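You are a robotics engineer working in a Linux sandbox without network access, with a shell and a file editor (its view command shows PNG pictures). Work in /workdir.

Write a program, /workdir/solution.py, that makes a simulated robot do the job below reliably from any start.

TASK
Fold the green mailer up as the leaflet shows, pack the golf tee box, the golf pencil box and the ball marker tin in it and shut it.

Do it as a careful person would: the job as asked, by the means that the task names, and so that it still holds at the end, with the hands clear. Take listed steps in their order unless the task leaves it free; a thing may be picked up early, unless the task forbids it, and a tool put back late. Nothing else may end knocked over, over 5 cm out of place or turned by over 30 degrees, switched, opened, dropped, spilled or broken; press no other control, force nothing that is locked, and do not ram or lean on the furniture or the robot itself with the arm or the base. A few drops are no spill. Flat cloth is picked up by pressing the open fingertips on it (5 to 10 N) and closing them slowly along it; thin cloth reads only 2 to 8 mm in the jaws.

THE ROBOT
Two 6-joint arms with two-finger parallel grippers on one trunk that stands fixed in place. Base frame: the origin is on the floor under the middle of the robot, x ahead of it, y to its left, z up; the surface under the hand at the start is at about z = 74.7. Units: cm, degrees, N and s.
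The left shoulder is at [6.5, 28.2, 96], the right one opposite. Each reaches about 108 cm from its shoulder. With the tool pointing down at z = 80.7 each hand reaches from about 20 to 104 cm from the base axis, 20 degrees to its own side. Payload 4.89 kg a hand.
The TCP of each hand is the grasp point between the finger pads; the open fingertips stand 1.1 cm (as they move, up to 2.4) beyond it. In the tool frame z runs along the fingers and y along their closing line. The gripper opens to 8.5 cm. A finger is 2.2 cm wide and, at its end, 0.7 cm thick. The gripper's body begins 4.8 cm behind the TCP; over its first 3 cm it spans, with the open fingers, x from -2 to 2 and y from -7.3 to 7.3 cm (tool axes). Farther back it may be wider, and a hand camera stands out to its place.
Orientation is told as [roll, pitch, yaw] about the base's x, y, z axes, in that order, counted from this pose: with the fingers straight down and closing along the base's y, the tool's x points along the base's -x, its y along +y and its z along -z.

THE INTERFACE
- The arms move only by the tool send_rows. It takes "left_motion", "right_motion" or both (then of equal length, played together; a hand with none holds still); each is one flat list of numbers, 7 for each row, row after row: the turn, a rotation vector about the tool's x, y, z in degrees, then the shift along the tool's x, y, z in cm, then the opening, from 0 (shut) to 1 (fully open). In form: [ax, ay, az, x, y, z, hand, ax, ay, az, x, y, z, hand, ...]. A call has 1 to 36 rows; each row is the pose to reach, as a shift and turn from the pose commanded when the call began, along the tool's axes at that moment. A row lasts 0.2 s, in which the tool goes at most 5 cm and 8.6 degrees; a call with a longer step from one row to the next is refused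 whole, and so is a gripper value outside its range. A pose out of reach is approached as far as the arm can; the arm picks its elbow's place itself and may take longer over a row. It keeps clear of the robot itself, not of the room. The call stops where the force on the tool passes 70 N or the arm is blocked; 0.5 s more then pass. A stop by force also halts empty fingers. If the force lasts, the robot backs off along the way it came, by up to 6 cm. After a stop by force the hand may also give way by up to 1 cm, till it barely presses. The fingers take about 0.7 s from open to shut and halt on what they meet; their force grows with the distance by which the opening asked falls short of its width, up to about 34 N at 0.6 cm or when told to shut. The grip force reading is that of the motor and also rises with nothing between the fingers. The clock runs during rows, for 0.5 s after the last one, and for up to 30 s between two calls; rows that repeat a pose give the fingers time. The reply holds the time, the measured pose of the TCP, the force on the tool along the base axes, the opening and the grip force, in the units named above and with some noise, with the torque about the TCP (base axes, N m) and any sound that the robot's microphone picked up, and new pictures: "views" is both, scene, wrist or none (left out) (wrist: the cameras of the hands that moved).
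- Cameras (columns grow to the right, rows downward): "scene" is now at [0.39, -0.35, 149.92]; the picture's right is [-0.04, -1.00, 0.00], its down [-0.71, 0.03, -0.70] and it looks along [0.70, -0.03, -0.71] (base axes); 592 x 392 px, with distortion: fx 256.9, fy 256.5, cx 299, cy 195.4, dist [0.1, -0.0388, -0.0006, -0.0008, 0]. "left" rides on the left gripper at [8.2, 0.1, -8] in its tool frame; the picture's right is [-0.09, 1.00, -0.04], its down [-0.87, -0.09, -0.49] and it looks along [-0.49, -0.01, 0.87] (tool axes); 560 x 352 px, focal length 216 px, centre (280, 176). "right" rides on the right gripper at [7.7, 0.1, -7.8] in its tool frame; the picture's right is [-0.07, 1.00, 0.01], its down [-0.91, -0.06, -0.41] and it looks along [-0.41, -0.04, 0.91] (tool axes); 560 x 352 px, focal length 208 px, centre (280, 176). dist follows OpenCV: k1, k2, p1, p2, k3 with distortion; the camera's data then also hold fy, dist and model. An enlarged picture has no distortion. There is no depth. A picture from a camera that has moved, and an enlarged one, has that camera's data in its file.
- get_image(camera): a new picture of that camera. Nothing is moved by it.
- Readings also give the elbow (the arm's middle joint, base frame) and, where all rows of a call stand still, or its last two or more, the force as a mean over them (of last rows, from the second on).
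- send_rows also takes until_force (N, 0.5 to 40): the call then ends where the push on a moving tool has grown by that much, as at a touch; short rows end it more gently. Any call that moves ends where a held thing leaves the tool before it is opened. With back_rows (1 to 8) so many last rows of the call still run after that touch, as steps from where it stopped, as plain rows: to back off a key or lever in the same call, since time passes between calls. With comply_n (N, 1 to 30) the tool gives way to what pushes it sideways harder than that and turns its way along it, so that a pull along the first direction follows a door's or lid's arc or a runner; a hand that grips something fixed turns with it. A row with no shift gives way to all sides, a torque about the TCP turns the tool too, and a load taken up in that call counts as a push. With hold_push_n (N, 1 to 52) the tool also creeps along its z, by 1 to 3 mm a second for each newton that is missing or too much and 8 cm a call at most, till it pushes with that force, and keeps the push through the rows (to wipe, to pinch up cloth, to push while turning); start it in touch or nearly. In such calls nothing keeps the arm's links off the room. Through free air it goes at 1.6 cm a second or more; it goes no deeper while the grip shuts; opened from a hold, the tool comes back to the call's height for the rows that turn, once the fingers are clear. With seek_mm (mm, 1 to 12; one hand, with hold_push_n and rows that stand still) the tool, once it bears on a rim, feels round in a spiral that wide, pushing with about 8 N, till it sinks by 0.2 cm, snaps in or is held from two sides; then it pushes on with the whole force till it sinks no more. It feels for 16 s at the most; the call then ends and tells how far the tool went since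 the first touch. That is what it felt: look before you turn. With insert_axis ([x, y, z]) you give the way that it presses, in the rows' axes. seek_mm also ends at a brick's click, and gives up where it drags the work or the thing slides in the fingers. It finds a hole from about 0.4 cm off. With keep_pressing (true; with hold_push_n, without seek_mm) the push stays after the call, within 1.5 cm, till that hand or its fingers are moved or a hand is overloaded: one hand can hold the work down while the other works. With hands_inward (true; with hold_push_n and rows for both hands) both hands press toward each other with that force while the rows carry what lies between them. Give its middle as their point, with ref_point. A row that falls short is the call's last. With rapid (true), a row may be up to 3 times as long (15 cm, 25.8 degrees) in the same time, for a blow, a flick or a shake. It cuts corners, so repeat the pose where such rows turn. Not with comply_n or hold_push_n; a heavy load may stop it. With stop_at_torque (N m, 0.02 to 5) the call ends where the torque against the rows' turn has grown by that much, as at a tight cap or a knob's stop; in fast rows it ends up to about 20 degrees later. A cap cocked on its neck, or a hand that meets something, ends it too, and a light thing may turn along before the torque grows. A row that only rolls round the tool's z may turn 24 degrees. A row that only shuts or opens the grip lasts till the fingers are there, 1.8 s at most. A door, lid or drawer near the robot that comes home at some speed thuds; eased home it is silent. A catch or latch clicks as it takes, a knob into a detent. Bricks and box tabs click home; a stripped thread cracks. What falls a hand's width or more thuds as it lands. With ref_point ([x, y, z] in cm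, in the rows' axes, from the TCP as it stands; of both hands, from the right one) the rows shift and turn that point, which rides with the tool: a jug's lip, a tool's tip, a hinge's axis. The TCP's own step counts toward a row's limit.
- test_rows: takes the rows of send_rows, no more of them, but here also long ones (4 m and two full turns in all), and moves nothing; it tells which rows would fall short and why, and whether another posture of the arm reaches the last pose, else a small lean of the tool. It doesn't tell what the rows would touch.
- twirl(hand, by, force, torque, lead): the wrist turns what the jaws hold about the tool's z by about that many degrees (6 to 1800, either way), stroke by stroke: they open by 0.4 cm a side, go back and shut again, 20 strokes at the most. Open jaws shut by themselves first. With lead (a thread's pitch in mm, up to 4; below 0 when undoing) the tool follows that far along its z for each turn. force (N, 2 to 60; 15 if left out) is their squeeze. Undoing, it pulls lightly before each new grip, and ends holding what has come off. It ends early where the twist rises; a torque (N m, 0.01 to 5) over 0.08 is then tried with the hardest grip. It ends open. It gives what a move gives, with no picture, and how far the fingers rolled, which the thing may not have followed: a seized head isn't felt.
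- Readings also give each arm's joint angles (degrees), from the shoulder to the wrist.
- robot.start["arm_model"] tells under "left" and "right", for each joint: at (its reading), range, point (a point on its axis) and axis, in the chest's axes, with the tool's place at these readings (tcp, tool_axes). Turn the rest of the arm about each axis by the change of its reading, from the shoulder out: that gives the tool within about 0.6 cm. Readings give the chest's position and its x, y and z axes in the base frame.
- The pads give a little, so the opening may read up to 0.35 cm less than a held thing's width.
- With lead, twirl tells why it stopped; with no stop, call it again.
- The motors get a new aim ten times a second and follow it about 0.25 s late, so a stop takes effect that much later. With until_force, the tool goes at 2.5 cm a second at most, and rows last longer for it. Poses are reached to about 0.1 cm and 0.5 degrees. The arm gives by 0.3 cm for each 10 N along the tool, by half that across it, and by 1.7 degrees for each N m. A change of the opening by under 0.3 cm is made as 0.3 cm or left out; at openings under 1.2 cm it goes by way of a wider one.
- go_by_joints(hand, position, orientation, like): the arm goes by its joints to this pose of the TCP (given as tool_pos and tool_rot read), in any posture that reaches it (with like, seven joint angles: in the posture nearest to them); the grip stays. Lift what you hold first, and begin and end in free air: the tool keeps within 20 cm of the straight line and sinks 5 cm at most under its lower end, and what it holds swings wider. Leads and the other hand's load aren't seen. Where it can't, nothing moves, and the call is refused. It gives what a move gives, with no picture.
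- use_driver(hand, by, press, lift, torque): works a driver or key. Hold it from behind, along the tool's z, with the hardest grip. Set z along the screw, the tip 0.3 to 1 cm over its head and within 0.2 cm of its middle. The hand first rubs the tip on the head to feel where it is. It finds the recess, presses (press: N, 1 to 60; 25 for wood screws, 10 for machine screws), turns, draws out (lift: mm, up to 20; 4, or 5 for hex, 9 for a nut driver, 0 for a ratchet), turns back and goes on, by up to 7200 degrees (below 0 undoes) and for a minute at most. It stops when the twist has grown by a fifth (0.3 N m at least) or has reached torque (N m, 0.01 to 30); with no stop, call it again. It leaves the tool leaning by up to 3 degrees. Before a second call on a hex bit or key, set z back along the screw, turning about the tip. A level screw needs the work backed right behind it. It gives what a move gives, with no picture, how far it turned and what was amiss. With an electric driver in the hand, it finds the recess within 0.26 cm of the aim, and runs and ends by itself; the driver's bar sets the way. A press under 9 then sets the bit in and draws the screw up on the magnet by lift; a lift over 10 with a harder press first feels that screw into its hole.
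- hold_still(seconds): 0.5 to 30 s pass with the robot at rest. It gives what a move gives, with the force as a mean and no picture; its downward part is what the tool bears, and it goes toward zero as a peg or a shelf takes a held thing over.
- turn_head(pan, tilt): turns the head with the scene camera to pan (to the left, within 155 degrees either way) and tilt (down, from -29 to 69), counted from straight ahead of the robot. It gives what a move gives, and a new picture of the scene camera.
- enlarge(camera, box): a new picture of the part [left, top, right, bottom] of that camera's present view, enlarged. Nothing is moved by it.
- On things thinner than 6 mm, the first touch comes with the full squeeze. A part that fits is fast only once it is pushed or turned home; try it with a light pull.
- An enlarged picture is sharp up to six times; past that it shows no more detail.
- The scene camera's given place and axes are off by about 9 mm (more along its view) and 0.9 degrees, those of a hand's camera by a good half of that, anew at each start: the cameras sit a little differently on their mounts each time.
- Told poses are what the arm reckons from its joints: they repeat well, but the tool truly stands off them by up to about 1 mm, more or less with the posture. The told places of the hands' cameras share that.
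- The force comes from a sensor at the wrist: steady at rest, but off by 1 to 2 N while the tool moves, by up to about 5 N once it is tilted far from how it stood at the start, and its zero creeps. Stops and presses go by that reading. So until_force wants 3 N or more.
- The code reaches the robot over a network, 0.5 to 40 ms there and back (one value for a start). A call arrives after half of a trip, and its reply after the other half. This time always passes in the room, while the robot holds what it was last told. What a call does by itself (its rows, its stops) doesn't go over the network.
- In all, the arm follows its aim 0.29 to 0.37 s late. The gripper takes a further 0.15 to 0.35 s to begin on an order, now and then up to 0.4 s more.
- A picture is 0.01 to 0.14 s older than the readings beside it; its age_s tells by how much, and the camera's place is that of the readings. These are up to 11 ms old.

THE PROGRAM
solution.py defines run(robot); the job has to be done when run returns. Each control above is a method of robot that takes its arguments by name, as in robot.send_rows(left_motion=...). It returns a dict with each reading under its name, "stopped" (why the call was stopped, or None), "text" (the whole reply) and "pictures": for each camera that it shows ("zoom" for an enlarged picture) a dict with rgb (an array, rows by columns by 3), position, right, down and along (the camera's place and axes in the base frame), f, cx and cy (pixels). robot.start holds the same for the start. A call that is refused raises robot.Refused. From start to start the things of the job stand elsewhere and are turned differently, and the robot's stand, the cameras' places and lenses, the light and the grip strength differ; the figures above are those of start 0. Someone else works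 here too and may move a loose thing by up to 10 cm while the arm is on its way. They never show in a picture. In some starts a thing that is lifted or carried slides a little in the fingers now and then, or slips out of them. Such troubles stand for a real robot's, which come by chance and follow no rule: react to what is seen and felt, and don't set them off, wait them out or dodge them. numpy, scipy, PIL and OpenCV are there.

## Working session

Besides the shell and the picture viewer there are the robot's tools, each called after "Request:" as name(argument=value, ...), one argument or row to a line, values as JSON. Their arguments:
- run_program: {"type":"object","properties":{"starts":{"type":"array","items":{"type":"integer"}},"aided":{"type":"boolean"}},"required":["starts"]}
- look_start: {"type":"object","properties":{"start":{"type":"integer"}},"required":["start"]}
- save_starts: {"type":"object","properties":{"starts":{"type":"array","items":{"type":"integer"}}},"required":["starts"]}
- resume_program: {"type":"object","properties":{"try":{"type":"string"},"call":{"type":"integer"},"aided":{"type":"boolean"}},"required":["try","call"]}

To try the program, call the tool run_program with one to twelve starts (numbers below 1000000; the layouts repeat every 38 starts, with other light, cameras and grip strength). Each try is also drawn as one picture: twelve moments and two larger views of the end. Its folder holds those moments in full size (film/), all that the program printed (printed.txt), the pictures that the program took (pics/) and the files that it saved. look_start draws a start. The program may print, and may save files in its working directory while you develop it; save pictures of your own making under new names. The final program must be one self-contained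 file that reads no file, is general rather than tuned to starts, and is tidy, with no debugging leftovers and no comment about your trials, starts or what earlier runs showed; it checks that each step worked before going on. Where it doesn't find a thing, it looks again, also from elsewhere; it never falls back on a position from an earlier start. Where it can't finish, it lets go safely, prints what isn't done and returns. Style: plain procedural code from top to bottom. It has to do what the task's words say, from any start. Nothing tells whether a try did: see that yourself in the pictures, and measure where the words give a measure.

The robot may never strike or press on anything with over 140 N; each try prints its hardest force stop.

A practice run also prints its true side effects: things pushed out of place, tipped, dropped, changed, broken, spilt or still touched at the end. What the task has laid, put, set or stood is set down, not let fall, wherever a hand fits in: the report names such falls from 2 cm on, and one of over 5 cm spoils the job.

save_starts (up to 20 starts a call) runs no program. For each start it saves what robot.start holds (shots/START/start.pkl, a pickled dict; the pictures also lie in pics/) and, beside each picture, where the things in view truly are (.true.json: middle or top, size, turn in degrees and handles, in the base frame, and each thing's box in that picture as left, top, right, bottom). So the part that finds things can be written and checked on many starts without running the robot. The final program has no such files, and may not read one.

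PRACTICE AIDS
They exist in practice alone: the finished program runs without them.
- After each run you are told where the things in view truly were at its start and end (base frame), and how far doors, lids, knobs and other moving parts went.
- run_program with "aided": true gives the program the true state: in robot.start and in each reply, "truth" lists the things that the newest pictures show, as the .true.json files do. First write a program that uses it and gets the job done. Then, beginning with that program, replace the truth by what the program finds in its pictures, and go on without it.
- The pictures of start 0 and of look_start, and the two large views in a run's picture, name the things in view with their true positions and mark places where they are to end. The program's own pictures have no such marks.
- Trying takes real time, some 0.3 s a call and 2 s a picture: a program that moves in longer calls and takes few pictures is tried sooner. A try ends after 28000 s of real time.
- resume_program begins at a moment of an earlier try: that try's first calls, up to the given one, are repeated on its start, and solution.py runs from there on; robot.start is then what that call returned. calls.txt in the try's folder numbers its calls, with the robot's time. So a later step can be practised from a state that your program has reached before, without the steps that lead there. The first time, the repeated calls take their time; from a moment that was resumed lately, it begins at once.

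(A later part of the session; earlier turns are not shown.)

```bash
cd /workdir && sed -n 900,1400p solution.py
```

```text
    go(hand, *[push(8.83 - 0.43 * t, 8.1 - 0.2 * t, 4.8, 90 + 90 * t, 40 - 30 * t, 1.5 * t - 2)
               for t in np.linspace(1 / 9, 1, 9)], step=1)


def fold_side(hand, attempt):
    sign, holder = SIDE[hand], OTHER[hand]

    def jaws(inner, outer, z, lean=0):
        return pose([sign * (inner + outer) / 2, lean * 0.15 - 0.5, z], aim(180, 270, lean), outer - inner)

    def outer_finger(u, z):
        return pose([sign * u, -0.5, z], aim(180, OUTWARD[hand], 55), OPEN, (0, -sign * OPEN / 2, 0))

    pinch_front_wall(holder)
    go(holder, on_front_wall(holder), step=0.5)
    if not state['locked']:
        straighten_back_wall(hand)
    if model[hand + ' wall top'] + model[hand + ' inner wall'] < 50:
        roll_side_over(hand)
        go(hand, *[jaws(3.6, outer, 8.2) for outer in [*np.linspace(4.5, 12, 10), 12, 12]])
        go(hand, *[jaws(4, 12, 6.6)] * 2, *[jaws(4.1, outer, 6) for outer in np.linspace(11.5, 9.1, 6)], step=0.4)
    else:
        go(hand, outer_finger(20, 9), outer_finger(18, 4), outer_finger(12, 4), outer_finger(9.3, 5.5), jaws(4.1, 9.2, 6), step=1, spin=5)
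    model.update(zip(side_folds(hand), (50, 38, 65)))
    # Squeeze both walls together and draw the tabs down into their slots; at last the palm presses on the wall top.
    go(hand, jaws(5.3, 9.1, 4.3, 8), jaws(6.6, 9.1, 3.2, 20), step=0.4)
    state['clicks'] = 0
    go(hand, jaws(7.05, 9.05, 3.4, 20), jaws(7.45, 9.05, 3.7, 20), jaws(7.75, 9.05, 4, 20), *[jaws(8.49, 8.49, 4.2, 20)] * 3)
    if not 0.7 < opening(hand) < 1.6:
        raise RuntimeError('the walls and ears are not between the fingers')
    for z, slack in ((2, 0), (1.2, 0), (0.6, 0), (0.6, 0.55), (0, 0.55), (-0.5, 0.55), (-1, 0.55)):
        go(hand, *[jaws(8.49 - slack, 8.49 + slack, z, 20)] * 2, step=0.25)
        if state['clicks'] >= 2 or slack and np.linalg.norm(force(hand)) > 48:
            break
    go(hand, *[jaws(7.5, 9.5, 2.8, 20)] * 3, jaws(7.5, 9.5, 10, 20))
    if state['clicks']:
        state['locked'].update({'front wall': 90, 'back wall': 90, hand + ' front ear': 90, hand + ' back ear': 90})
        state['locked'].update(zip(side_folds(hand), (89.6, 84, 95)))
        model.update(state['locked'])
        go(hand, *[pose([sign * 8.3, 0, 8.8], aim(180, 270, 12))] * 4)
        go(hand, pose([sign * 8.3, 0, 6.6], aim(180, 270, 12)), step=0.2)
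    go(hand, pose([sign * 8.3, 0, 13], aim(180, 270, 12)), step=1)
    go(hand, lookout(hand))
    release_front_wall(holder)


# ---------------------------------------------------------------- finding the golf things

TIN, TEES, PENCILS = 'ball marker tin', 'golf tee box', 'golf pencil box'
SIZES = {TIN: (5.0, 5.0, 1.7), TEES: (8.7, 4.6, 1.8), PENCILS: (9.4, 3.4, 1.6)}
WORDS = {TEES: (('GOLF', 0.08, 0.49), ('TEES', 0.535, 0.92)), PENCILS: (('GOLF', 0.08, 0.39), ('PENCILS', 0.425, 0.92))}
LEAST_SCORE = {TIN: 0.85, TEES: 0.65, PENCILS: 0.7}
TRAY_FLOOR = 0.5


def top_face(name, slant):
    """A box's printed words and stripe, or the tin's outline as it looks from a camera at this slant."""
    face = np.zeros((200, 200), np.uint8)
    if name == TIN:
        foot = 100 + np.clip(slant[:2], -1.5, 1.5) * [1, -1] * 70 * SIZES[TIN][2] / SIZES[TIN][0]
        return cv2.line(face, (100, 100), (int(foot[0]), int(foot[1])), 255, 140)
    face[144:158] = 255
    for word, start, end in WORDS[name]:
        ink = cv2.putText(np.zeros((80, 400), np.uint8), word, (5, 60), cv2.FONT_HERSHEY_SIMPLEX, 2, 255, 7)
        left, top, width, height = cv2.boundingRect(ink)
        area = face[47:93, int(200 * start):int(200 * end)]
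        area[:] = cv2.resize(ink[top:top + height, left:left + width], area.shape[::-1], interpolation=cv2.INTER_AREA)
    return face


def marks(name, view, grid, cell):
    """The same kind of marks as the picture shows them on a level grid; for the tin at several limits of blue."""
    red, green, blue = cv2.split(cv2.GaussianBlur(resample(view, view['rgb'], grid).astype(np.float32), (3, 3), 0))
    window = np.ones((int(0.7 / cell) | 1,) * 2)
    if name == TIN:
        blueness = cv2.morphologyEx((blue - np.maximum(red, 0.85 * green)) / (blue + red + 30), cv2.MORPH_CLOSE, window)
        return [3 * np.clip(blueness - limit, 0, 0.06) for limit in (-0.01, 0.06, 0.13, 0.22)]
    paper, paper_blue = (cv2.morphologyEx(channel, cv2.MORPH_CLOSE, window) for channel in (red, blue))
    yellow = paper - paper_blue
    right_colour = yellow > 30 if name == PENCILS else yellow < 0.3 * (paper + paper_blue + 80)
    return [np.minimum((paper - red) / (paper + 20), 0.3) * right_colour]


def match(name, view, middle, reach, yaws, scales, cell):
    """The best place for a thing's top near middle for each of these turns and sizes, the best one first."""
    half = reach + 6.5
    down, along = np.mgrid[-half:half:cell, -half:half:cell]
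    grain = 0.012 * (np.indices(down.shape).sum(0) % 2).astype(np.float32)
    size = np.array(SIZES[name][:2]) / (0.7 if name == TIN else 1) / cell
    sight = eye(view)[0] - middle
    full = top_face(name, sight / sight[2]).astype(np.float32)
    faces = [cv2.GaussianBlur(cv2.resize(full, tuple(np.round(size * scale).astype(int)), interpolation=cv2.INTER_AREA),
                              (0, 0), 1.3) for scale in scales]
    places = []
    for yaw in yaws:
        grid = middle + np.dstack([along, -down, 0 * down]) @ turn_z(yaw).T
        images = [cv2.GaussianBlur(image, (0, 0), 1) + grain for image in marks(name, view, grid, cell)]
        for seen, face in itertools.product(images, faces):
            scores = cv2.matchTemplate(seen, face, cv2.TM_CCOEFF_NORMED)
            if name != TIN:
                words = cv2.matchTemplate(seen, face[:int(0.6 * len(face))], cv2.TM_CCOEFF_NORMED)[:len(scores)]
                stripe = cv2.matchTemplate(seen, face[int(0.5 * len(face)):], cv2.TM_CCOEFF_NORMED)[-len(scores):]
                scores = (scores + np.minimum(words, stripe)) / 2
            _, score, _, (column, row) = cv2.minMaxLoc(scores)
            top = (grid[row, column] + grid[row + face.shape[0] - 1, column + face.shape[1] - 1]) / 2
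            length, width = SIZES[name][:2] * np.divide(face.shape[::-1], size)
            places.append(dict(score=score, top=top, yaw=yaw, length=length, width=width))
    return sorted(places, key=lambda place: -place['score'])


def spot(name, view, middle, reach):
    """Search a picture for a thing whose top lies at the height of middle; None if it is not there."""
    steps = np.arange(0.9, 1.11, 0.02)
    if name == TIN:
        found = match(name, view, match(name, view, middle, reach, [0], [1], 0.16)[0]['top'], 0, [0], steps, 0.07)[0]
    else:
        guesses = match(name, view, middle, reach, range(0, 360, 6), [0.95, 1.05], 0.16)[:8]
        guesses += match(name, view, guesses[0]['top'], 4, guesses[0]['yaw'] + np.array([174, 180, 186]), [0.95, 1.05], 0.16)[:1]
        found = max((match(name, view, guess['top'], 0, guess['yaw'] + np.array([-2, 2]), steps[1::2], 0.1)[0]
                     for guess in guesses), key=lambda guess: guess['score'])
        found = match(name, view, found['top'], 0, found['yaw'] + np.arange(-3, 4, 1.5),
                      [(a, b) for a in steps for b in (0.94, 1, 1.06)], 0.07)[0]
    return found if found['score'] > LEAST_SCORE[name] else None


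def spot_near(name, camera, middle, reach):
    area = middle + (reach + 5) * np.array([(1, 0, 0), (-1, 0, 0), (0, 1, 0), (0, -1, 0)])
    return spot(name, zoom(camera, area, 0), middle, reach)


def spot_inside(name):
    """Look into the mailer for a thing on its floor or on top of another thing."""
    for v in (0, 1.5):
        go('right', *[pose([0, v, z], aim(180, 270, 4 + 4 * v), OPEN) for z in (16, 13 - 2 * v)])
        wait(0.5)
        view = zoom('right', to_base([(u, v, 2) for u in (-8, 8) for v in (-5.5, 5.5)]))
        for layer in (0, 1.7):
            found = spot(name, view, to_base([0, 0, CARD + layer + SIZES[name][2]]), 6)
            if found and is_inside(found):
                return found
    return None


def is_inside(found):
    return np.all(np.abs(to_mailer(found['top'])[:2]) < (8, 5.5))


def find_thing(name):
    """Look where things were last seen and all over the table, with the head and then from the hand."""
    height = model['z'] + TRAY_FLOOR + SIZES[name][2]
    last = state['seen'].get(name) or state['seen'].get(TIN)
    areas = [(*last['top'][:2], 16)] if last else []
    areas += [(62, -17, 28), (*to_base([14, 0, 0])[:2], 20), (42, -15, 18), (82, -15, 18), (62, -45, 25)]
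    for camera in ('scene', 'right'):
        for x, y, reach in areas:
            if camera == 'right':
                go('right', (np.array([x - 3, y, height + 28]), turn_z(-90) @ aim(180, 270, 25), OPEN))
                wait(0.5)
            found = spot_near(name, camera, np.array([x, y, height]), reach)
            if found and not is_inside(found):
                state['seen'][name] = found
                return found
    raise RuntimeError('the %s was not found' % name)


# ---------------------------------------------------------------- packing

# For each thing: the hand's lean that clears the upright lid; how far from its middle and how deep it is
# gripped; the side of the mailer that it goes to and its v there, which leaves room for the tuck and the wings.
LEAN = {TIN: 17, TEES: 8, PENCILS: 8}
GRIP_SHIFT = {TIN: 0, TEES: 1, PENCILS: 1.5}
GRIP_DEPTH = {TIN: 1.2, TEES: 1.3, PENCILS: 0.85}
SLOT = {TIN: (1, 2.6), TEES: (-1, 0.4), PENCILS: (0, 0.7)}


def choose_grip(name, found, attempt):
    """The heading of the wrist and the shift along the thing that leave the fingers most room."""
    def merit(grip):
        heading, shift = grip
        fingers = np.array([(shift + along, side * (found['width'] / 2 + 1.3), 0) for along in (-1.1, 0, 1.1) for side in (-1, 1)])
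        fingers = found['top'] + fingers @ turn_z(model['yaw'] + heading).T
        room = [(np.abs((fingers - other['top']) @ turn_z(other['yaw']))[:, :2] - (other['length'] / 2, other['width'] / 2)).max(1).min()
                for key, other in state['seen'].items() if key != name]
        change = (0, 0, 1, -1)[attempt % 4]
        return min(room + [0.8]) - abs(heading - 270 - 50 * change) / 300 - abs(shift - GRIP_SHIFT[name] - change) / 10

    if name == TIN:
        return max(((heading, 0) for heading in range(225, 405, 15)), key=merit)
    return max((((found['yaw'] - model['yaw'] - 45) % 180 + 225, shift) for shift in np.arange(-1.5, 2.1, 0.5)), key=merit)


def holds_thing():
    return opening('right') > max(1.2, state['right'][2] + 0.08) and state['reading']['right_grasp_force'] > 2


def pick_up(name, found, attempt):
    """Take a thing gently across its width, after a last look from close by; returns how it is held."""
    def over(z, width):
        tip = to_mailer(found['top']) + turn_z(heading) @ [shift, 0, z]
        return pose(tip, aim(heading - 90, heading, LEAN[name]), width)

    heading, shift = choose_grip(name, found, attempt)
    for height, reach in () if is_inside(found) else ((14, 12), (4, 5), (4, 5), (4, 5)):
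        go('right', over(height, OPEN))
        wait(0.5)
        seen = spot_near(name, 'right', found['top'], reach) or spot_near(name, 'scene', found['top'], 12)
        if not seen and height < 10:
            raise RuntimeError('the %s is no longer there' % name)
        if seen:
            moved = np.linalg.norm(seen['top'] - found['top'])
            found = state['seen'][name] = seen
            if height < 10 and moved < 1:
                heading += 0 if name == TIN else (found['yaw'] - model['yaw'] - heading + 90) % 180 - 90
                break
            heading, shift = choose_grip(name, found, attempt)
    width = max(found['width'], SIZES[name][1]) + 1.2
    go('right', *[over(max(4, fingertip('right')[2] - 3), width)] * 4, over(1.5, width))
    go('right', over(-GRIP_DEPTH[name] - 0.25 * (attempt > 1), width), step=0.4, until_force=5)
    depth = to_mailer(found['top'])[2] - fingertip('right')[2]
    if depth < 0.55:
        raise RuntimeError('the fingers did not get down beside the %s' % name)
    # The tin takes a firm grip. The cartons bear little, so the jaws close a millimetre more each time until they lag behind.
    for grip in [3.8] if name == TIN else np.arange(SIZES[name][1] + 0.1, SIZES[name][1] - 1.2, -0.1):
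        go('right', *[over(-depth, grip + 0.6)] * 3, *[over(-depth, grip)] * 3)
        if opening('right') > grip + 0.27 and state['reading']['right_grasp_force'] > 9:
            break
    held = dict(width=opening('right') + 0.1, grip=grip, depth=depth, shift=shift)
    if not holds_thing():
        raise RuntimeError('the %s is not between the fingers' % name)
    go('right', over(1.5, grip), step=1)
    return held


def gap_for_pencils(width):
    """The u between the packed tees and tin that leaves room for a finger beside the tees."""
    left, right = (to_mailer(state['seen'][name]['top'])[0] - SLOT[name][0] * state['seen'][name]['width'] / 2
                   for name in (TEES, TIN))
    return np.clip(right - width / 2 - np.clip((right - left - width - 1.3) / 2, 0.1, 0.5), -2, 2)


def stow(name, held):
    """Set the thing down in the mailer. The tin is pushed to the right, the tees to the left, and the pencils go between."""
    def at(u, v, z, width=held['grip'], roll=0, finger=0):
        tool = turn_x(LEAN[name]) @ turn_y(roll) @ aim(180)
        return pose([u, v, z], tool, width, (0, -finger * width / 2, 0))

    def carry(*path, **options):
        go('right', *path, **options)
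        if not holds_thing():
            raise RuntimeError('the %s slipped out of the fingers' % name)

    side, middle = SLOT[name]
    entry = max(middle - 0.9, -0.1)
    u, v = side * 1.5 or gap_for_pencils(held['width']), entry - held['shift']
    floor = CARD + SIZES[name][2] - held['depth']
    start = fingertip('right')
    if not is_inside(state['seen'][name]):
        if start[0] > 24:
            carry(at(22, np.clip(start[1], -8, 0), start[2]), at(17, v - 1, 9.5), step=2)
        else:
            carry((state['right'][0] + UP * (9.5 - start[2]), *state['right'][1:]), step=2)
        carry(at(u, v, 9.5), step=2)
        found = name != TIN and spot(name, take_picture('right'), to_base([u, entry, 9.7 + held['depth']]), 2)
        slid = to_mailer(found['top'])[1] - entry if found else 0
        if abs(slid) > 0.5:
            v = np.clip(v - slid, -2.6, 1.4)
    # The height at which the way down ends tells whether the thing met the rim or another thing, or a finger did.
    for change in (0.4, -0.8, 0):
        carry(at(u, v, floor - 0.4), step=0.4, until_force=4)
        z = fingertip('right')[2]
        if z < floor + 0.8 or not change:
            break
        carry(at(u, v, z + 0.2))
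        u, v = (u, v + change) if z > floor + 4 else (u - 0.3, v) if z > floor + 1.55 else (u + 0.2, v)
        carry(at(u, v, z + 0.2))
    if z > floor + 4:
        raise RuntimeError('the %s does not go into the mailer' % name)
    carry(at(u, v, z + 0.15), at(u, v + middle - entry, z + 0.15), step=0.3)
    v, width = v + middle - entry, held['width'] + 0.4
    go('right', *[at(u, v, z + 0.1, width)] * 4)
    if side and z < floor + 1.1:
        # The inner finger pushes; the hand rolls so that the outer one rises over the thing.
        limit = 7.8 if name == TIN else np.clip(sum(thing['width'] for thing in state['seen'].values()) - 6, 6.8, 7.15)
        edges = np.linspace(u - side * width / 2, side * (limit - held['width']), 8)
        widths = [width, width, *np.linspace(width, 3.4, 6)]
        go('right', *[at(edge, middle, CARD + 0.65, w, -side * np.degrees(np.arcsin(rise / w)), -side)
                      for edge, w, rise in zip(edges, widths, [0.5, 1.1] + [1.65] * 6)], step=0.4, spin=4)
        u, v, width = 0, middle, 3.4
        go('right', at(side * 0.7, v, 3.2, width, -side * 18), step=1)
    go('right', at(u, v, max(4.5, z), width), at(u, v, 12, width), step=1.5)


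def pack(name):
    found = None
    for attempt in range(6):
        try:
            stow(name, pick_up(name, found or find_thing(name), attempt))
            set_down = True
        except RuntimeError as trouble:
            print('pack the %s: %s' % (name, trouble))
            let_go()
            look()
            set_down = False
        found = spot_inside(name)
        look()
        if found:
            state['seen'][name] = found
            u, v, _ = to_mailer(found['top'])
            askew = 0 if name == TIN else abs((found['yaw'] - model['yaw']) % 180 - 90)
            if set_down or attempt > 3 or abs(u) > 1.8 or abs(v) > 2.3 or askew > 15:
                return
    raise RuntimeError('could not pack the ' + name)


# ---------------------------------------------------------------- the lid

def fold_wing(hand, attempt):
    sign, holder = SIDE[hand], OTHER[hand]

    def push(angle, gap=0, out=0):
        c, s = cos_sin(angle)
        tool = turn_z(-sign * np.interp(angle, (60, 140), (0, 15))) @ aim(180, OUTWARD[hand], 56)
        return against([sign * (7.7 + 4.8 * c + out), 5.65 - 4.8 * s, 13.2], np.array([-sign * s, -c, 0]), tool, gap)

    pinch_front_wall(holder, 2.6)
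    go(holder, on_front_wall(holder, 2.6, up=-0.4))
    go(hand, push(0, -6, 7), push(0, 2.5, 7), push(0, 2.5))
    go(hand, *[push(angle) for angle in range(0, 151, 10)], push(157 + 8 * attempt), step=1)
    wait(10)
    go(hand, *[push(angle) for angle in range(150, 59, -15)], push(60, 0, 7), step=2)
    release_front_wall(holder, 2.6)
    model[hand + ' wing'] = 88


def on_tuck(lid, tuck, r, out=0):
    """The point r from the tuck's crease and out from its mid-plane, at these fold angles."""
    (c1, s1), (c2, s2) = cos_sin(lid), cos_sin(lid + tuck)
    return np.array([1, 5.65 - 10.97 * s1 - r * s2 + out * c2, 7.43 + 10.97 * c1 + r * c2 + out * s2])


def hold_by_the_rim():
    press_on('right', [8.48, 0, 7.6], aim(180, 0, 45), 22)


def fold_tuck(attempt):
    def grip(lid, tuck, width=0, r=3.5):
        return pose(on_tuck(lid, tuck, r), turn_x(lid + tuck) @ aim(90), width)

    lid, tuck = model['lid'], model['tuck']
    hold_by_the_rim()
    go('left', pose([-10, 0, 31], aim(90), 5), grip(lid, tuck, 5, 10), grip(lid, tuck, 5), step=3)
    go('left', *[grip(lid, tuck, width) for width in (3, 1.5, 0, 0, 0)])
    if not 0.1 < opening('left') < 0.7:
        raise RuntimeError('the tuck is not between the fingers')
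    go('left', *[grip(*angles) for angles in np.linspace((lid, tuck), (-10, 96), 24)], step=1)
    wait(10)
    go('left', *[grip(*angles) for angles in np.linspace((-10, 96), (0, 46), 11)],
       *[grip(0, 46, width) for width in (1.3, 2, 4, 4)], grip(0, 46, 4, 11), step=2)
    lift_off('right')
    model.update(lid=0, tuck=45)


def shut_lid(attempt):
    def astride(lid, tuck, r, width=None, limit=-np.inf):
        """Open jaws over the tuck's crease: the front finger on the tuck, the back one on the lid."""
        front = np.maximum(on_tuck(lid, tuck, r, CARD / 2), [0, limit, 0])
        c, s = cos_sin(lid)
        width = width or 5.65 + (CARD / 2 - (front[2] - 7.43) * s) / c - front[1]
        return pose(front + [0, width / 2, max(0, 0.42 / np.tan(np.radians(lid + tuck)))], aim(90), width)

    def lower(lid, inward):
        return astride(lid, np.interp(lid, (8, 30, 59, 71), (116, 119, 119, 107)), np.interp(lid, (8, 53, 71), (5.3, 3.8, 2.4)),
                       limit=inward - 4.05)

    def back_finger(v, z, width=OPEN):
        return pose([1, v - width / 2, z], aim(90), width)

    if model['lid'] > 20:
        raise RuntimeError('the lid stands half shut')
    hold_by_the_rim()
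    go('left', pose([-10, 0, 31], aim(90), 6.3), pose([1, 3, 29], aim(90), 6.3), astride(0, 30, 5.3, 6.3), step=2)
    zero = force('left')
    go('left', *[astride(tuck / 20, tuck, 5.3, 6.3) for tuck in range(35, 111, 5)], step=1)
    go('left', *[lower(lid, 0) for lid in range(8, 48, 3)], step=0.6)
    for inward in (0, 0.5, 0.9):
        go('left', *[lower(lid, inward) for lid in range(50, 72, 3)], step=0.6)
        if (force('left') - zero)[2] < 14.5 + 4 * inward:
            break
        go('left', *[lower(lid, inward) for lid in range(68, 46, -3)], step=0.6)
    else:
        raise RuntimeError('the tuck and the wings do not go in')
    if go('left', back_finger(1.7, 8.9, 7.4), back_finger(1.7, 8.9), back_finger(0, 9), back_finger(-2, 8.5),
          back_finger(-3.5, 8), step=0.5, until_force=20):
        raise RuntimeError('the lid is blocked')
    go('left', back_finger(-3.5, 7.1), step=0.2)
    wait(10)
    state['lid down'] = fingertip('left')[2] < 7.8
    go('left', back_finger(-3.5, 13), step=1.5)
    lift_off('right')
    model.update(lid=90, tuck=90)


# ---------------------------------------------------------------- the job

def let_go():
    """Set down what is held, open the fingers a little and draw both hands back and up."""
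    for hand in HANDS:
        try:
            if hand == 'right' and holds_thing():
                go(hand, (state[hand][0] - UP * fingertip(hand)[2], *state[hand][1:]), step=0.4, until_force=4)
            position, axes = measured(hand)
            width = min(OPEN, opening(hand) + 1.2)
            clear = position - axes[:, 2] * np.clip(model['z'] + 28 - position[2], 1, 14)
            go(hand, *[(position + UP * 0.2, axes, width)] * 4, (clear, axes, width), step=2)
        except (RuntimeError, state['robot'].Refused) as trouble:
            print('The %s hand could not draw back: %s' % (hand, trouble))


def try_step(name, action, *arguments):
    try:
        action(*arguments)
    except RuntimeError as trouble:
        print('%s: %s' % (name, trouble))
        let_go()


def make_room(stage):
    """Move the mailer to where the next steps suit the arms and clear the other things."""
    state['stage'] = stage
    goal = choose_place(stage)
    for _ in range(3):
        if place_cost(stage, here()) < place_cost(stage, goal) + 1 or np.all(np.abs(here() - goal) < (1.5, 1.5, 6)):
            return
        try_step('move the mailer', drag_to, goal)
        look()


def keep_in_reach():
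    """Fetch the mailer back if it has got to where the arms cannot work on it."""
    if overreach(state['stage'], here()) > 2.5:
        if model['front wall'] < 45:
            place_blank()
        else:
            make_room(state['stage'])


def work(name, action, is_done, folds, tries=4):
    """Carry out one step and look at the result, again if need be."""
    for attempt in range(tries):
        keep_in_reach()
        try_step(name, action, attempt)
        look(*[fold for fold in folds if fold not in state['locked']])
        if is_done():
            return
    raise RuntimeError('could not ' + name)


def fold_tray():
    work('raise the front wall', fold_front_wall, lambda: model['front wall'] > 64, ['front wall'], 6)
    work('raise the back wall', fold_back_wall, lambda: model['back wall'] > 77, ['back wall'])
    make_room('sides')
    for hand in HANDS:
        ears = [hand + ' front ear', hand + ' back ear']
        work('fold the %s ears' % hand, lambda attempt: fold_ears(hand, attempt),
             lambda: min(model[ear] for ear in ears) > 62, ears)
    for hand in ('right', 'left'):
        work('lock the %s side' % hand, lambda attempt: fold_side(hand, attempt),
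             lambda: hand + ' inner wall' in state['locked'], side_folds(hand))
    make_room('lid')


def close_mailer():
    for hand in HANDS:
        work('fold the %s wing' % hand, lambda attempt: fold_wing(hand, attempt), lambda: model[hand + ' wing'] > 76, [hand + ' wing'])
    work('fold the tuck', fold_tuck, lambda: model['tuck'] > 33, ['tuck'])
    work('shut the lid', shut_lid, lambda: state.get('lid down') and model['lid'] > 85, ['lid', 'tuck'], 3)


def run(robot):
    state.clear()
    state.update(robot=robot, reading=robot.start, clicks=0, stage='walls', lens={}, locked={}, seen={})
    model.clear()
    model.update({key: 0.0 for key in [*PANELS, *PLACE]}, z=75.0)
    for hand in HANDS:
        state[hand] = (*measured(hand), min(OPEN, opening(hand)))
        state['lens'][hand] = dict(robot.start['pictures'][hand], camera=hand, hand=measured(hand))
    try:
        place_blank()
        fold_tray()
        for name in SIZES:
            find_thing(name)
        for name in SIZES:
            keep_in_reach()
            pack(name)
        close_mailer()
    except (RuntimeError, robot.Refused) as trouble:
        let_go()
        print('Not finished: %s' % trouble)
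```

```bash
cd /workdir && cp solution.py dev/final_v1.py && python3 -m pyflakes solution.py 2>&1 | head; tail -c 200 solution.py; grep -n "truth\|open(\|log(" solution.py
```

```text
python3.13: No module named pyflakes
e in SIZES:
            keep_in_reach()
            pack(name)
        close_mailer()
    except (RuntimeError, robot.Refused) as trouble:
        let_go()
        print('Not finished: %s' % trouble)
535:    red, green, blue = cv2.split(np.log(resample(view, view['rgb'], grid).astype(np.float32) + 10))
```

Request:
run_program(
  starts=[20,21,22,23,24,25,26,27,28,29],
)

```text
start 20: the program ran to its end; ended at 833 s after 346 calls; force stops 0; side effects: none; picture: runs/058_start20/film.png
truly, at the start (base frame, cm): green mailer middle [47.9, 15.8, 74.9], turned -91.0 degrees; golf tee box middle [44.6, -16.8, 75.9], turned 102.0 degrees; green mailer inside top [48.3, 15.8, 75.0], turned -91.0 degrees; golf pencil box middle [54.6, -15.5, 75.9], turned 130.0 degrees; ball marker tin middle [61.9, -15.7, 75.9], turned -93.0 degrees; green mailer back wall middle [57.2, 15.7, 74.9], turned to -0.0 degrees (shut 90.0, open 0.0); green mailer left back ear middle [57.2, 26.7, 74.9], turned to 0.0 degrees (shut 90.0, open 0.0); green mailer left outer wall middle [48.1, 28.3, 74.9], turned to -0.0 degrees (shut 90.0, open 0.0); green mailer lid middle [66.4, 15.6, 74.9], turned to -0.0 degrees (shut 90.0, open 0.0); green mailer right back ear middle [56.9, 4.7, 74.9], turned to 0.0 degrees (shut 90.0, open 0.0); green mailer front wall middle [38.7, 16.0, 74.9], turned to 0.0 degrees (shut 90.0, open 0.0); green mailer left wall top middle [48.1, 32.3, 74.9], turned to 0.0 degrees (shut 90.0, open 0.0); green mailer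 right outer wall middle [47.8, 3.3, 74.9], turned to -0.0 degrees (shut 90.0, open 0.0); green mailer left lid wing middle [66.5, 26.0, 74.9], turned to 0.0 degrees (shut 90.0, open 0.0); green mailer left front ear middle [38.9, 27.0, 74.9], turned to -0.0 degrees (shut 90.0, open 0.0); green mailer right lid wing middle [66.2, 5.2, 74.9], turned to 0.0 degrees (shut 90.0, open 0.0)
truly, at the end (base frame, cm): green mailer middle [60.3, 13.8, 74.9], turned -91.0 degrees; green mailer right wall top middle [60.3, 5.2, 82.1], turned to 93.0 degrees (shut 90.0, open 0.0); green mailer left wall top middle [60.4, 22.3, 82.2], turned to 90.7 degrees (shut 90.0, open 0.0); green mailer left lid wing middle [60.6, 21.5, 79.2], turned to 89.2 degrees (shut 90.0, open 0.0); green mailer right outer wall middle [60.3, 4.9, 78.5], turned to 89.6 degrees (shut 90.0, open 0.0); green mailer right lid wing middle [60.5, 6.1, 79.2], turned to 91.1 degrees (shut 90.0, open 0.0); green mailer left outer wall middle [60.4, 22.6, 78.5], turned to 89.6 degrees (shut 90.0, open 0.0); green mailer left inner wall middle [60.4, 21.9, 78.6], turned to 88.7 degrees (shut 90.0, open 0.0); green mailer right inner wall middle [60.3, 5.6, 78.5], turned to 86.5 degrees (shut 90.0, open 0.0); green mailer right front ear middle [57.1, 5.3, 78.4], turned to 89.5 degrees (shut 90.0, open 0.0); green mailer left front ear middle [57.3, 22.3, 78.4], turned to 89.5 degrees (shut 90.0, open 0.0); green mailer left back ear middle [63.5, 22.2, 78.3], turned to 89.5 degrees (shut 90.0, open 0.0); gift tray middle [53.6, -16.1, 75.2], turned -73.0 degrees; green mailer lid middle [60.4, 13.8, 81.9], turned to 91.4 degrees (shut 90.0, open 0.0); green mailer back wall middle [65.9, 13.7, 78.5], turned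 to 91.0 degrees (shut 90.0, open 0.0); green mailer front wall middle [54.7, 13.8, 78.5], turned to 89.4 degrees (shut 90.0, open 0.0)
truly, parts that move: green mailer back wall turns from 90 (shut) to 0 (open) degrees: -0 at the start, -0 to 151.9 on the way, 91 at the end; green mailer left back ear turns from 90 (shut) to 0 (open) degrees: 0 at the start, -43.4 to 142.9 on the way, 89.5 at the end; green mailer left outer wall turns from 90 (shut) to 0 (open) degrees: -0 at the start, -0 to 90.3 on the way, 89.6 at the end; green mailer lid turns from 90 (shut) to 0 (open) degrees: -0 at the start, -5.6 to 91.4 on the way, 91.4 at the end; green mailer right back ear turns from 90 (shut) to 0 (open) degrees: 0 at the start, -43.4 to 145.3 on the way, 89.5 at the end; green mailer front wall turns from 90 (shut) to 0 (open) degrees: 0 at the start, 0 to 141.8 on the way, 89.4 at the end; green mailer left wall top turns from 90 (shut) to 0 (open) degrees: 0 at the start, 0 to 98.1 on the way, 90.7 at the end; green mailer right outer wall turns from 90 (shut) to 0 (open) degrees: -0 at the start, -0 to 90.3 on the way, 89.6 at the end

start 21: the program ran to its end; ended at 846 s after 348 calls; force stops 0; side effects: none; picture: runs/058_start21/film.png
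truly, at the start (base frame, cm): green mailer middle [44.1, 7.0, 75.2], turned -124.0 degrees; golf tee box middle [47.2, -21.4, 76.3], turned -98.0 degrees; green mailer inside top [44.4, 6.8, 75.3], turned -124.0 degrees; golf pencil box middle [53.2, -27.6, 76.2], turned 64.0 degrees; ball marker tin middle [61.4, -28.1, 76.2], turned -17.0 degrees; gift tray middle [52.7, -25.7, 75.5], turned -118.0 degrees; green mailer left back ear middle [57.8, 11.0, 75.2], turned to 0.0 degrees (shut 90.0, open 0.0); green mailer left outer wall middle [51.1, 17.4, 75.2], turned to -0.0 degrees (shut 90.0, open 0.0); green mailer left wall top middle [53.3, 20.7, 75.2], turned to 0.0 degrees (shut 90.0, open 0.0); green mailer left inner wall middle [55.5, 23.9, 75.2], turned to 0.0 degrees (shut 90.0, open 0.0); green mailer back wall middle [51.8, 1.8, 75.2], turned to -0.0 degrees (shut 90.0, open 0.0); green mailer left lid wing middle [65.1, 5.3, 75.2], turned to 0.0 degrees (shut 90.0, open 0.0); green mailer left front ear middle [42.6, 21.3, 75.2], turned to -0.0 degrees (shut 90.0, open 0.0); green mailer right lid wing middle [53.5, -11.9, 75.2], turned to 0.0 degrees (shut 90.0, open 0.0); green mailer lid middle [59.4, -3.3, 75.2], turned to -0.0 degrees (shut 90.0, open 0.0); green mailer front wall middle [36.4, 12.2, 75.2], turned to 0.0 degrees (shut 90.0, open 0.0)
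truly, at the end (base frame, cm): green mailer middle [60.3, 11.6, 75.2], turned -90.0 degrees; green mailer inside top [60.7, 11.6, 75.3], turned -90.0 degrees; green mailer right wall top middle [60.2, 3.1, 82.5], turned to 93.7 degrees (shut 90.0, open 0.0); green mailer left wall top middle [60.3, 20.2, 82.5], turned to 90.5 degrees (shut 90.0, open 0.0); green mailer right lid wing middle [60.4, 4.0, 79.5], turned to 90.7 degrees (shut 90.0, open 0.0); green mailer right outer wall middle [60.2, 2.8, 78.9], turned to 89.6 degrees (shut 90.0, open 0.0); green mailer left lid wing middle [60.5, 19.4, 79.6], turned to 89.2 degrees (shut 90.0, open 0.0); green mailer left outer wall middle [60.3, 20.5, 78.9], turned to 89.6 degrees (shut 90.0, open 0.0); green mailer right inner wall middle [60.2, 3.5, 78.9], turned to 85.8 degrees (shut 90.0, open 0.0); green mailer left inner wall middle [60.3, 19.8, 78.9], turned to 88.9 degrees (shut 90.0, open 0.0); green mailer right front ear middle [57.1, 3.1, 78.7], turned to 89.5 degrees (shut 90.0, open 0.0); green mailer right back ear middle [63.3, 3.1, 78.7], turned to 89.5 degrees (shut 90.0, open 0.0); green mailer left front ear middle [57.1, 20.2, 78.7], turned to 89.5 degrees (shut 90.0, open 0.0); green mailer left back ear middle [63.3, 20.1, 78.7], turned to 89.5 degrees (shut 90.0, open 0.0); green mailer lid middle [60.3, 11.6, 82.3], turned to 91.4 degrees (shut 90.0, open 0.0); gift tray middle [52.7, -25.7, 75.5], turned -118.0 degrees
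truly, parts that move: green mailer left back ear turns from 90 (shut) to 0 (open) degrees: 0 at the start, -41.1 to 142.3 on the way, 89.5 at the end; green mailer left outer wall turns from 90 (shut) to 0 (open) degrees: -0 at the start, -0.5 to 90.3 on the way, 89.6 at the end; green mailer left wall top turns from 90 (shut) to 0 (open) degrees: 0 at the start, 0 to 98.1 on the way, 90.5 at the end; green mailer left inner wall turns from 90 (shut) to 0 (open) degrees: 0 at the start, 0 to 109.5 on the way, 88.9 at the end; green mailer back wall turns from 90 (shut) to 0 (open) degrees: -0 at the start, -0 to 151.3 on the way, 91 at the end; green mailer left lid wing turns from 90 (shut) to 0 (open) degrees: 0 at the start, 0 to 150.1 on the way, 89.2 at the end; green mailer left front ear turns from 90 (shut) to 0 (open) degrees: -0 at the start, -11.9 to 148.8 on the way, 89.5 at the end; green mailer right lid wing turns from 90 (shut) to 0 (open) degrees: 0 at the start, 0 to 152.6 on the way, 90.7 at the end

start 22: the program ran to its end; ended at 837 s after 348 calls; force stops 0; side effects: none; picture: runs/058_start22/film.png
truly, at the start (base frame, cm): green mailer middle [76.8, 31.1, 76.1], turned -107.0 degrees; golf tee box middle [73.7, -13.2, 77.3], turned 0.0 degrees; green mailer inside top [77.2, 31.0, 76.2], turned -107.0 degrees; golf pencil box middle [72.4, -21.7, 77.2], turned -34.0 degrees; ball marker tin middle [71.3, -28.1, 77.2], turned 143.0 degrees; green mailer front wall middle [68.0, 33.9, 76.1], turned to 0.0 degrees (shut 90.0, open 0.0); green mailer left front ear middle [71.4, 44.3, 76.1], turned to -0.0 degrees (shut 90.0, open 0.0); green mailer right front ear middle [64.8, 23.3, 76.1], turned to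 -0.0 degrees (shut 90.0, open 0.0); green mailer left outer wall middle [80.6, 43.0, 76.1], turned to -0.0 degrees (shut 90.0, open 0.0); green mailer right outer wall middle [73.1, 19.2, 76.1], turned to -0.0 degrees (shut 90.0, open 0.0); gift tray middle [72.3, -20.4, 76.4], turned 179.0 degrees; green mailer left wall top middle [81.8, 46.8, 76.1], turned to 0.0 degrees (shut 90.0, open 0.0); green mailer right wall top middle [71.9, 15.4, 76.1], turned to 0.0 degrees (shut 90.0, open 0.0); green mailer back wall middle [85.7, 28.3, 76.1], turned to -0.0 degrees (shut 90.0, open 0.0); green mailer left inner wall middle [82.9, 50.5, 76.1], turned to 0.0 degrees (shut 90.0, open 0.0); green mailer left back ear middle [88.9, 38.8, 76.1], turned to 0.0 degrees (shut 90.0, open 0.0)
truly, at the end (base frame, cm): green mailer middle [66.2, 12.7, 76.1], turned -89.0 degrees; green mailer inside top [66.6, 12.7, 76.2], turned -89.0 degrees; green mailer right wall top middle [66.3, 4.2, 83.4], turned to 91.9 degrees (shut 90.0, open 0.0); green mailer left wall top middle [66.1, 21.3, 83.4], turned to 88.9 degrees (shut 90.0, open 0.0); green mailer right outer wall middle [66.3, 3.9, 79.8], turned to 89.6 degrees (shut 90.0, open 0.0); green mailer right lid wing middle [66.5, 5.1, 80.4], turned to 90.8 degrees (shut 90.0, open 0.0); green mailer left lid wing middle [66.3, 20.5, 80.4], turned to 89.2 degrees (shut 90.0, open 0.0); green mailer left outer wall middle [66.1, 21.6, 79.8], turned to 89.6 degrees (shut 90.0, open 0.0); green mailer right inner wall middle [66.3, 4.6, 79.8], turned to 87.6 degrees (shut 90.0, open 0.0); green mailer right front ear middle [63.2, 4.2, 79.6], turned to 89.5 degrees (shut 90.0, open 0.0); green mailer left inner wall middle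 [66.1, 20.9, 79.8], turned to 90.5 degrees (shut 90.0, open 0.0); green mailer right back ear middle [69.4, 4.3, 79.5], turned to 89.5 degrees (shut 90.0, open 0.0); green mailer left front ear middle [63.0, 21.2, 79.6], turned to 89.5 degrees (shut 90.0, open 0.0); green mailer left back ear middle [69.2, 21.3, 79.5], turned to 89.5 degrees (shut 90.0, open 0.0); green mailer lid middle [66.3, 12.7, 83.1], turned to 91.4 degrees (shut 90.0, open 0.0); gift tray middle [72.3, -20.3, 76.4], turned 179.0 degrees
truly, parts that move: green mailer front wall turns from 90 (shut) to 0 (open) degrees: 0 at the start, 0 to 141.8 on the way, 89.3 at the end; green mailer left front ear turns from 90 (shut) to 0 (open) degrees: -0 at the start, -13.9 to 152.3 on the way, 89.5 at the end; green mailer right front ear turns from 90 (shut) to 0 (open) degrees: -0 at the start, -13.9 to 149.5 on the way, 89.5 at the end; green mailer left outer wall turns from 90 (shut) to 0 (open) degrees: -0 at the start, -0.4 to 90.3 on the way, 89.6 at the end; green mailer right outer wall turns from 90 (shut) to 0 (open) degrees: -0 at the start, -0 to 90.3 on the way, 89.6 at the end; green mailer left wall top turns from 90 (shut) to 0 (open) degrees: 0 at the start, 0 to 98 on the way, 88.9 at the end; green mailer right wall top turns from 90 (shut) to 0 (open) degrees: 0 at the start, 0 to 98.8 on the way, 91.9 at the end; green mailer back wall turns from 90 (shut) to 0 (open) degrees: -0 at the start, -0 to 151.6 on the way, 91 at the end

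start 23: the program ran to its end; ended at 852 s after 358 calls; force stops 0; side effects: none; picture: runs/058_start23/film.png
truly, at the start (base frame, cm): green mailer middle [51.0, 20.1, 75.0], turned -65.0 degrees; golf tee box middle [74.5, -21.5, 76.2], turned -136.0 degrees; green mailer inside top [51.4, 20.3, 75.2], turned -65.0 degrees; golf pencil box middle [71.9, -11.4, 76.1], turned -164.0 degrees; ball marker tin middle [66.7, -6.8, 76.2], turned -98.0 degrees; green mailer left lid wing middle [63.2, 37.4, 75.0], turned to 0.0 degrees (shut 90.0, open 0.0); green mailer lid middle [67.7, 28.1, 75.0], turned to -0.0 degrees (shut 90.0, open 0.0); green mailer tuck flap middle [75.6, 31.8, 75.0], turned to -0.0 degrees (shut 90.0, open 0.0); green mailer back wall middle [59.4, 24.1, 75.0], turned to -0.0 degrees (shut 90.0, open 0.0); green mailer left back ear middle [54.6, 34.0, 75.0], turned to 0.0 degrees (shut 90.0, open 0.0); green mailer right lid wing middle [72.1, 18.6, 75.0], turned to 0.0 degrees (shut 90.0, open 0.0); green mailer right back ear middle [64.0, 14.1, 75.0], turned to 0.0 degrees (shut 90.0, open 0.0); gift tray middle [71.6, -13.6, 75.4], turned 20.0 degrees; green mailer left outer wall middle [45.6, 31.4, 75.0], turned to -0.0 degrees (shut 90.0, open 0.0); mailer leaflet middle [96.8, 19.0, 88.2], turned -93.0 degrees; green mailer left wall top middle [43.9, 35.0, 75.0], turned to 0.0 degrees (shut 90.0, open 0.0)
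truly, at the end (base frame, cm): green mailer middle [65.3, 20.0, 75.0], turned -87.0 degrees; green mailer inside top [65.7, 20.0, 75.2], turned -87.0 degrees; golf pencil box middle [65.7, 19.2, 76.0], turned -177.0 degrees; green mailer left wall top middle [64.9, 28.5, 82.3], turned to 92.1 degrees (shut 90.0, open 0.0); green mailer right wall top middle [65.7, 11.5, 82.4], turned to 87.5 degrees (shut 90.0, open 0.0); green mailer left lid wing middle [65.1, 27.8, 79.4], turned to 89.2 degrees (shut 90.0, open 0.0); green mailer left outer wall middle [64.8, 28.9, 78.7], turned to 89.6 degrees (shut 90.0, open 0.0); green mailer right lid wing middle [65.8, 12.3, 79.4], turned to 89.5 degrees (shut 90.0, open 0.0); green mailer right outer wall middle [65.7, 11.2, 78.7], turned to 89.6 degrees (shut 90.0, open 0.0); green mailer right inner wall middle [65.7, 11.9, 78.8], turned to 91.9 degrees (shut 90.0, open 0.0); green mailer left inner wall middle [64.9, 28.2, 78.7], turned to 87.3 degrees (shut 90.0, open 0.0); green mailer left front ear middle [61.7, 28.4, 78.6], turned to 89.5 degrees (shut 90.0, open 0.0); green mailer left back ear middle [67.9, 28.7, 78.5], turned to 89.5 degrees (shut 90.0, open 0.0); green mailer right front ear middle [62.5, 11.4, 78.6], turned to 89.5 degrees (shut 90.0, open 0.0); green mailer lid middle [65.3, 20.0, 82.1], turned to 91.4 degrees (shut 90.0, open 0.0); gift tray middle [72.0, -13.5, 75.4], turned 19.0 degrees
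truly, parts that move: green mailer left lid wing turns from 90 (shut) to 0 (open) degrees: 0 at the start, 0 to 149.2 on the way, 89.2 at the end; green mailer lid turns from 90 (shut) to 0 (open) degrees: -0 at the start, -5.7 to 91.4 on the way, 91.4 at the end; green mailer tuck flap turns from 90 (shut) to 0 (open) degrees: -0 at the start, -9.8 to 122.3 on the way, 88.3 at the end; green mailer back wall turns from 90 (shut) to 0 (open) degrees: -0 at the start, -0 to 151.7 on the way, 91 at the end; green mailer left back ear turns from 90 (shut) to 0 (open) degrees: 0 at the start, -42.7 to 144.4 on the way, 89.5 at the end; green mailer right lid wing turns from 90 (shut) to 0 (open) degrees: 0 at the start, 0 to 150.7 on the way, 89.5 at the end; green mailer right back ear turns from 90 (shut) to 0 (open) degrees: 0 at the start, -42.7 to 141 on the way, 90 at the end; green mailer left outer wall turns from 90 (shut) to 0 (open) degrees: -0 at the start, -0 to 90.3 on the way, 89.6 at the end

start 24: the program ran to its end; ended at 835 s after 349 calls; force stops 0; side effects: none; picture: runs/058_start24/film.png
truly, at the start (base frame, cm): green mailer middle [41.1, 22.6, 74.3], turned -94.0 degrees; golf tee box middle [56.8, -12.3, 75.4], turned -41.0 degrees; green mailer inside top [41.5, 22.6, 74.4], turned -94.0 degrees; golf pencil box middle [51.4, -17.5, 75.3], turned 136.0 degrees; ball marker tin middle [44.9, -22.3, 75.4], turned 161.0 degrees; green mailer lid middle [59.5, 21.5, 74.3], turned to -0.0 degrees (shut 90.0, open 0.0); gift tray middle [50.4, -18.6, 74.6], turned 128.0 degrees; green mailer left lid wing middle [60.1, 31.9, 74.3], turned to 0.0 degrees (shut 90.0, open 0.0); green mailer back wall middle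 [50.4, 22.0, 74.3], turned to -0.0 degrees (shut 90.0, open 0.0); green mailer tuck flap middle [68.2, 20.9, 74.3], turned to -0.0 degrees (shut 90.0, open 0.0); green mailer left back ear middle [50.9, 33.0, 74.3], turned to 0.0 degrees (shut 90.0, open 0.0); green mailer right lid wing middle [58.8, 11.1, 74.3], turned to 0.0 degrees (shut 90.0, open 0.0); mailer leaflet middle [85.5, 21.3, 87.4], turned -89.0 degrees; green mailer right back ear middle [49.5, 11.0, 74.3], turned to 0.0 degrees (shut 90.0, open 0.0); green mailer left outer wall middle [41.8, 35.1, 74.3], turned to -0.0 degrees (shut 90.0, open 0.0); green mailer right inner wall middle [39.8, 2.2, 74.3], turned to 0.0 degrees (shut 90.0, open 0.0)
truly, at the end (base frame, cm): green mailer middle [59.4, 14.0, 74.3], turned -90.0 degrees; golf tee box middle [59.9, 18.2, 75.3], turned 0.0 degrees; green mailer inside top [59.8, 14.0, 74.4], turned -90.0 degrees; green mailer right wall top middle [59.5, 5.4, 81.6], turned to 89.0 degrees (shut 90.0, open 0.0); green mailer left wall top middle [59.4, 22.5, 81.6], turned to 93.4 degrees (shut 90.0, open 0.0); green mailer right lid wing middle [59.7, 6.2, 78.6], turned to 89.4 degrees (shut 90.0, open 0.0); green mailer right outer wall middle [59.5, 5.1, 77.9], turned to 89.6 degrees (shut 90.0, open 0.0); green mailer left lid wing middle [59.6, 21.7, 78.6], turned to 89.2 degrees (shut 90.0, open 0.0); green mailer left outer wall middle [59.4, 22.8, 77.9], turned to 89.6 degrees (shut 90.0, open 0.0); green mailer right inner wall middle [59.5, 5.8, 78.0], turned to 90.4 degrees (shut 90.0, open 0.0); green mailer left inner wall middle [59.4, 22.1, 77.9], turned to 86.0 degrees (shut 90.0, open 0.0); green mailer right front ear middle [56.3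, 5.4, 77.8], turned to 89.5 degrees (shut 90.0, open 0.0); green mailer left back ear middle [62.4, 22.5, 77.7], turned to 89.5 degrees (shut 90.0, open 0.0); green mailer left front ear middle [56.2, 22.4, 77.8], turned to 89.5 degrees (shut 90.0, open 0.0); green mailer lid middle [59.5, 14.0, 81.3], turned to 91.4 degrees (shut 90.0, open 0.0); gift tray middle [50.5, -18.7, 74.6], turned 128.0 degrees
truly, parts that move: green mailer lid turns from 90 (shut) to 0 (open) degrees: -0 at the start, -5.2 to 91.4 on the way, 91.4 at the end; green mailer left lid wing turns from 90 (shut) to 0 (open) degrees: 0 at the start, 0 to 150.6 on the way, 89.2 at the end; green mailer back wall turns from 90 (shut) to 0 (open) degrees: -0 at the start, -0 to 151.2 on the way, 91 at the end; green mailer tuck flap turns from 90 (shut) to 0 (open) degrees: -0 at the start, -9.7 to 124 on the way, 88.3 at the end; green mailer left back ear turns from 90 (shut) to 0 (open) degrees: 0 at the start, -40.9 to 143.5 on the way, 89.5 at the end; green mailer right lid wing turns from 90 (shut) to 0 (open) degrees: 0 at the start, 0 to 151.6 on the way, 89.4 at the end; green mailer right back ear turns from 90 (shut) to 0 (open) degrees: 0 at the start, -40.9 to 140.7 on the way, 89.5 at the end; green mailer left outer wall turns from 90 (shut) to 0 (open) degrees: -0 at the start, -0.7 to 90.3 on the way, 89.6 at the end

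start 25: the program ran to its end; ended at 883 s after 368 calls; force stops 0; side effects: none; picture: runs/058_start25/film.png
truly, at the start (base frame, cm): green mailer middle [69.7, 24.0, 74.5], turned -144.0 degrees; golf tee box middle [65.4, -9.0, 75.7], turned -51.0 degrees; green mailer inside top [70.0, 23.7, 74.7], turned -144.0 degrees; golf pencil box middle [62.6, -15.8, 75.5], turned 153.0 degrees; ball marker tin middle [54.0, -20.6, 75.5], turned 131.0 degrees; green mailer front wall middle [64.2, 31.5, 74.5], turned to 0.0 degrees (shut 90.0, open 0.0); green mailer left front ear middle [73.1, 37.9, 74.5], turned to -0.0 degrees (shut 90.0, open 0.0); gift tray middle [61.6, -15.0, 74.8], turned 137.0 degrees; green mailer left outer wall middle [79.8, 31.4, 74.5], turned to -0.0 degrees (shut 90.0, open 0.0); green mailer right front ear middle [55.4, 24.8, 74.5], turned to -0.0 degrees (shut 90.0, open 0.0); green mailer left wall top middle [83.0, 33.8, 74.5], turned to 0.0 degrees (shut 90.0, open 0.0); green mailer left inner wall middle [86.1, 36.1, 74.5], turned to 0.0 degrees (shut 90.0, open 0.0); green mailer right outer wall middle [59.7, 16.6, 74.5], turned to -0.0 degrees (shut 90.0, open 0.0); green mailer back wall middle [75.3, 16.5, 74.5], turned to -0.0 degrees (shut 90.0, open 0.0); green mailer left back ear middle [84.0, 23.2, 74.5], turned to 0.0 degrees (shut 90.0, open 0.0); green mailer right lid wing middle [72.3, 3.0, 74.5], turned to 0.0 degrees (shut 90.0, open 0.0)
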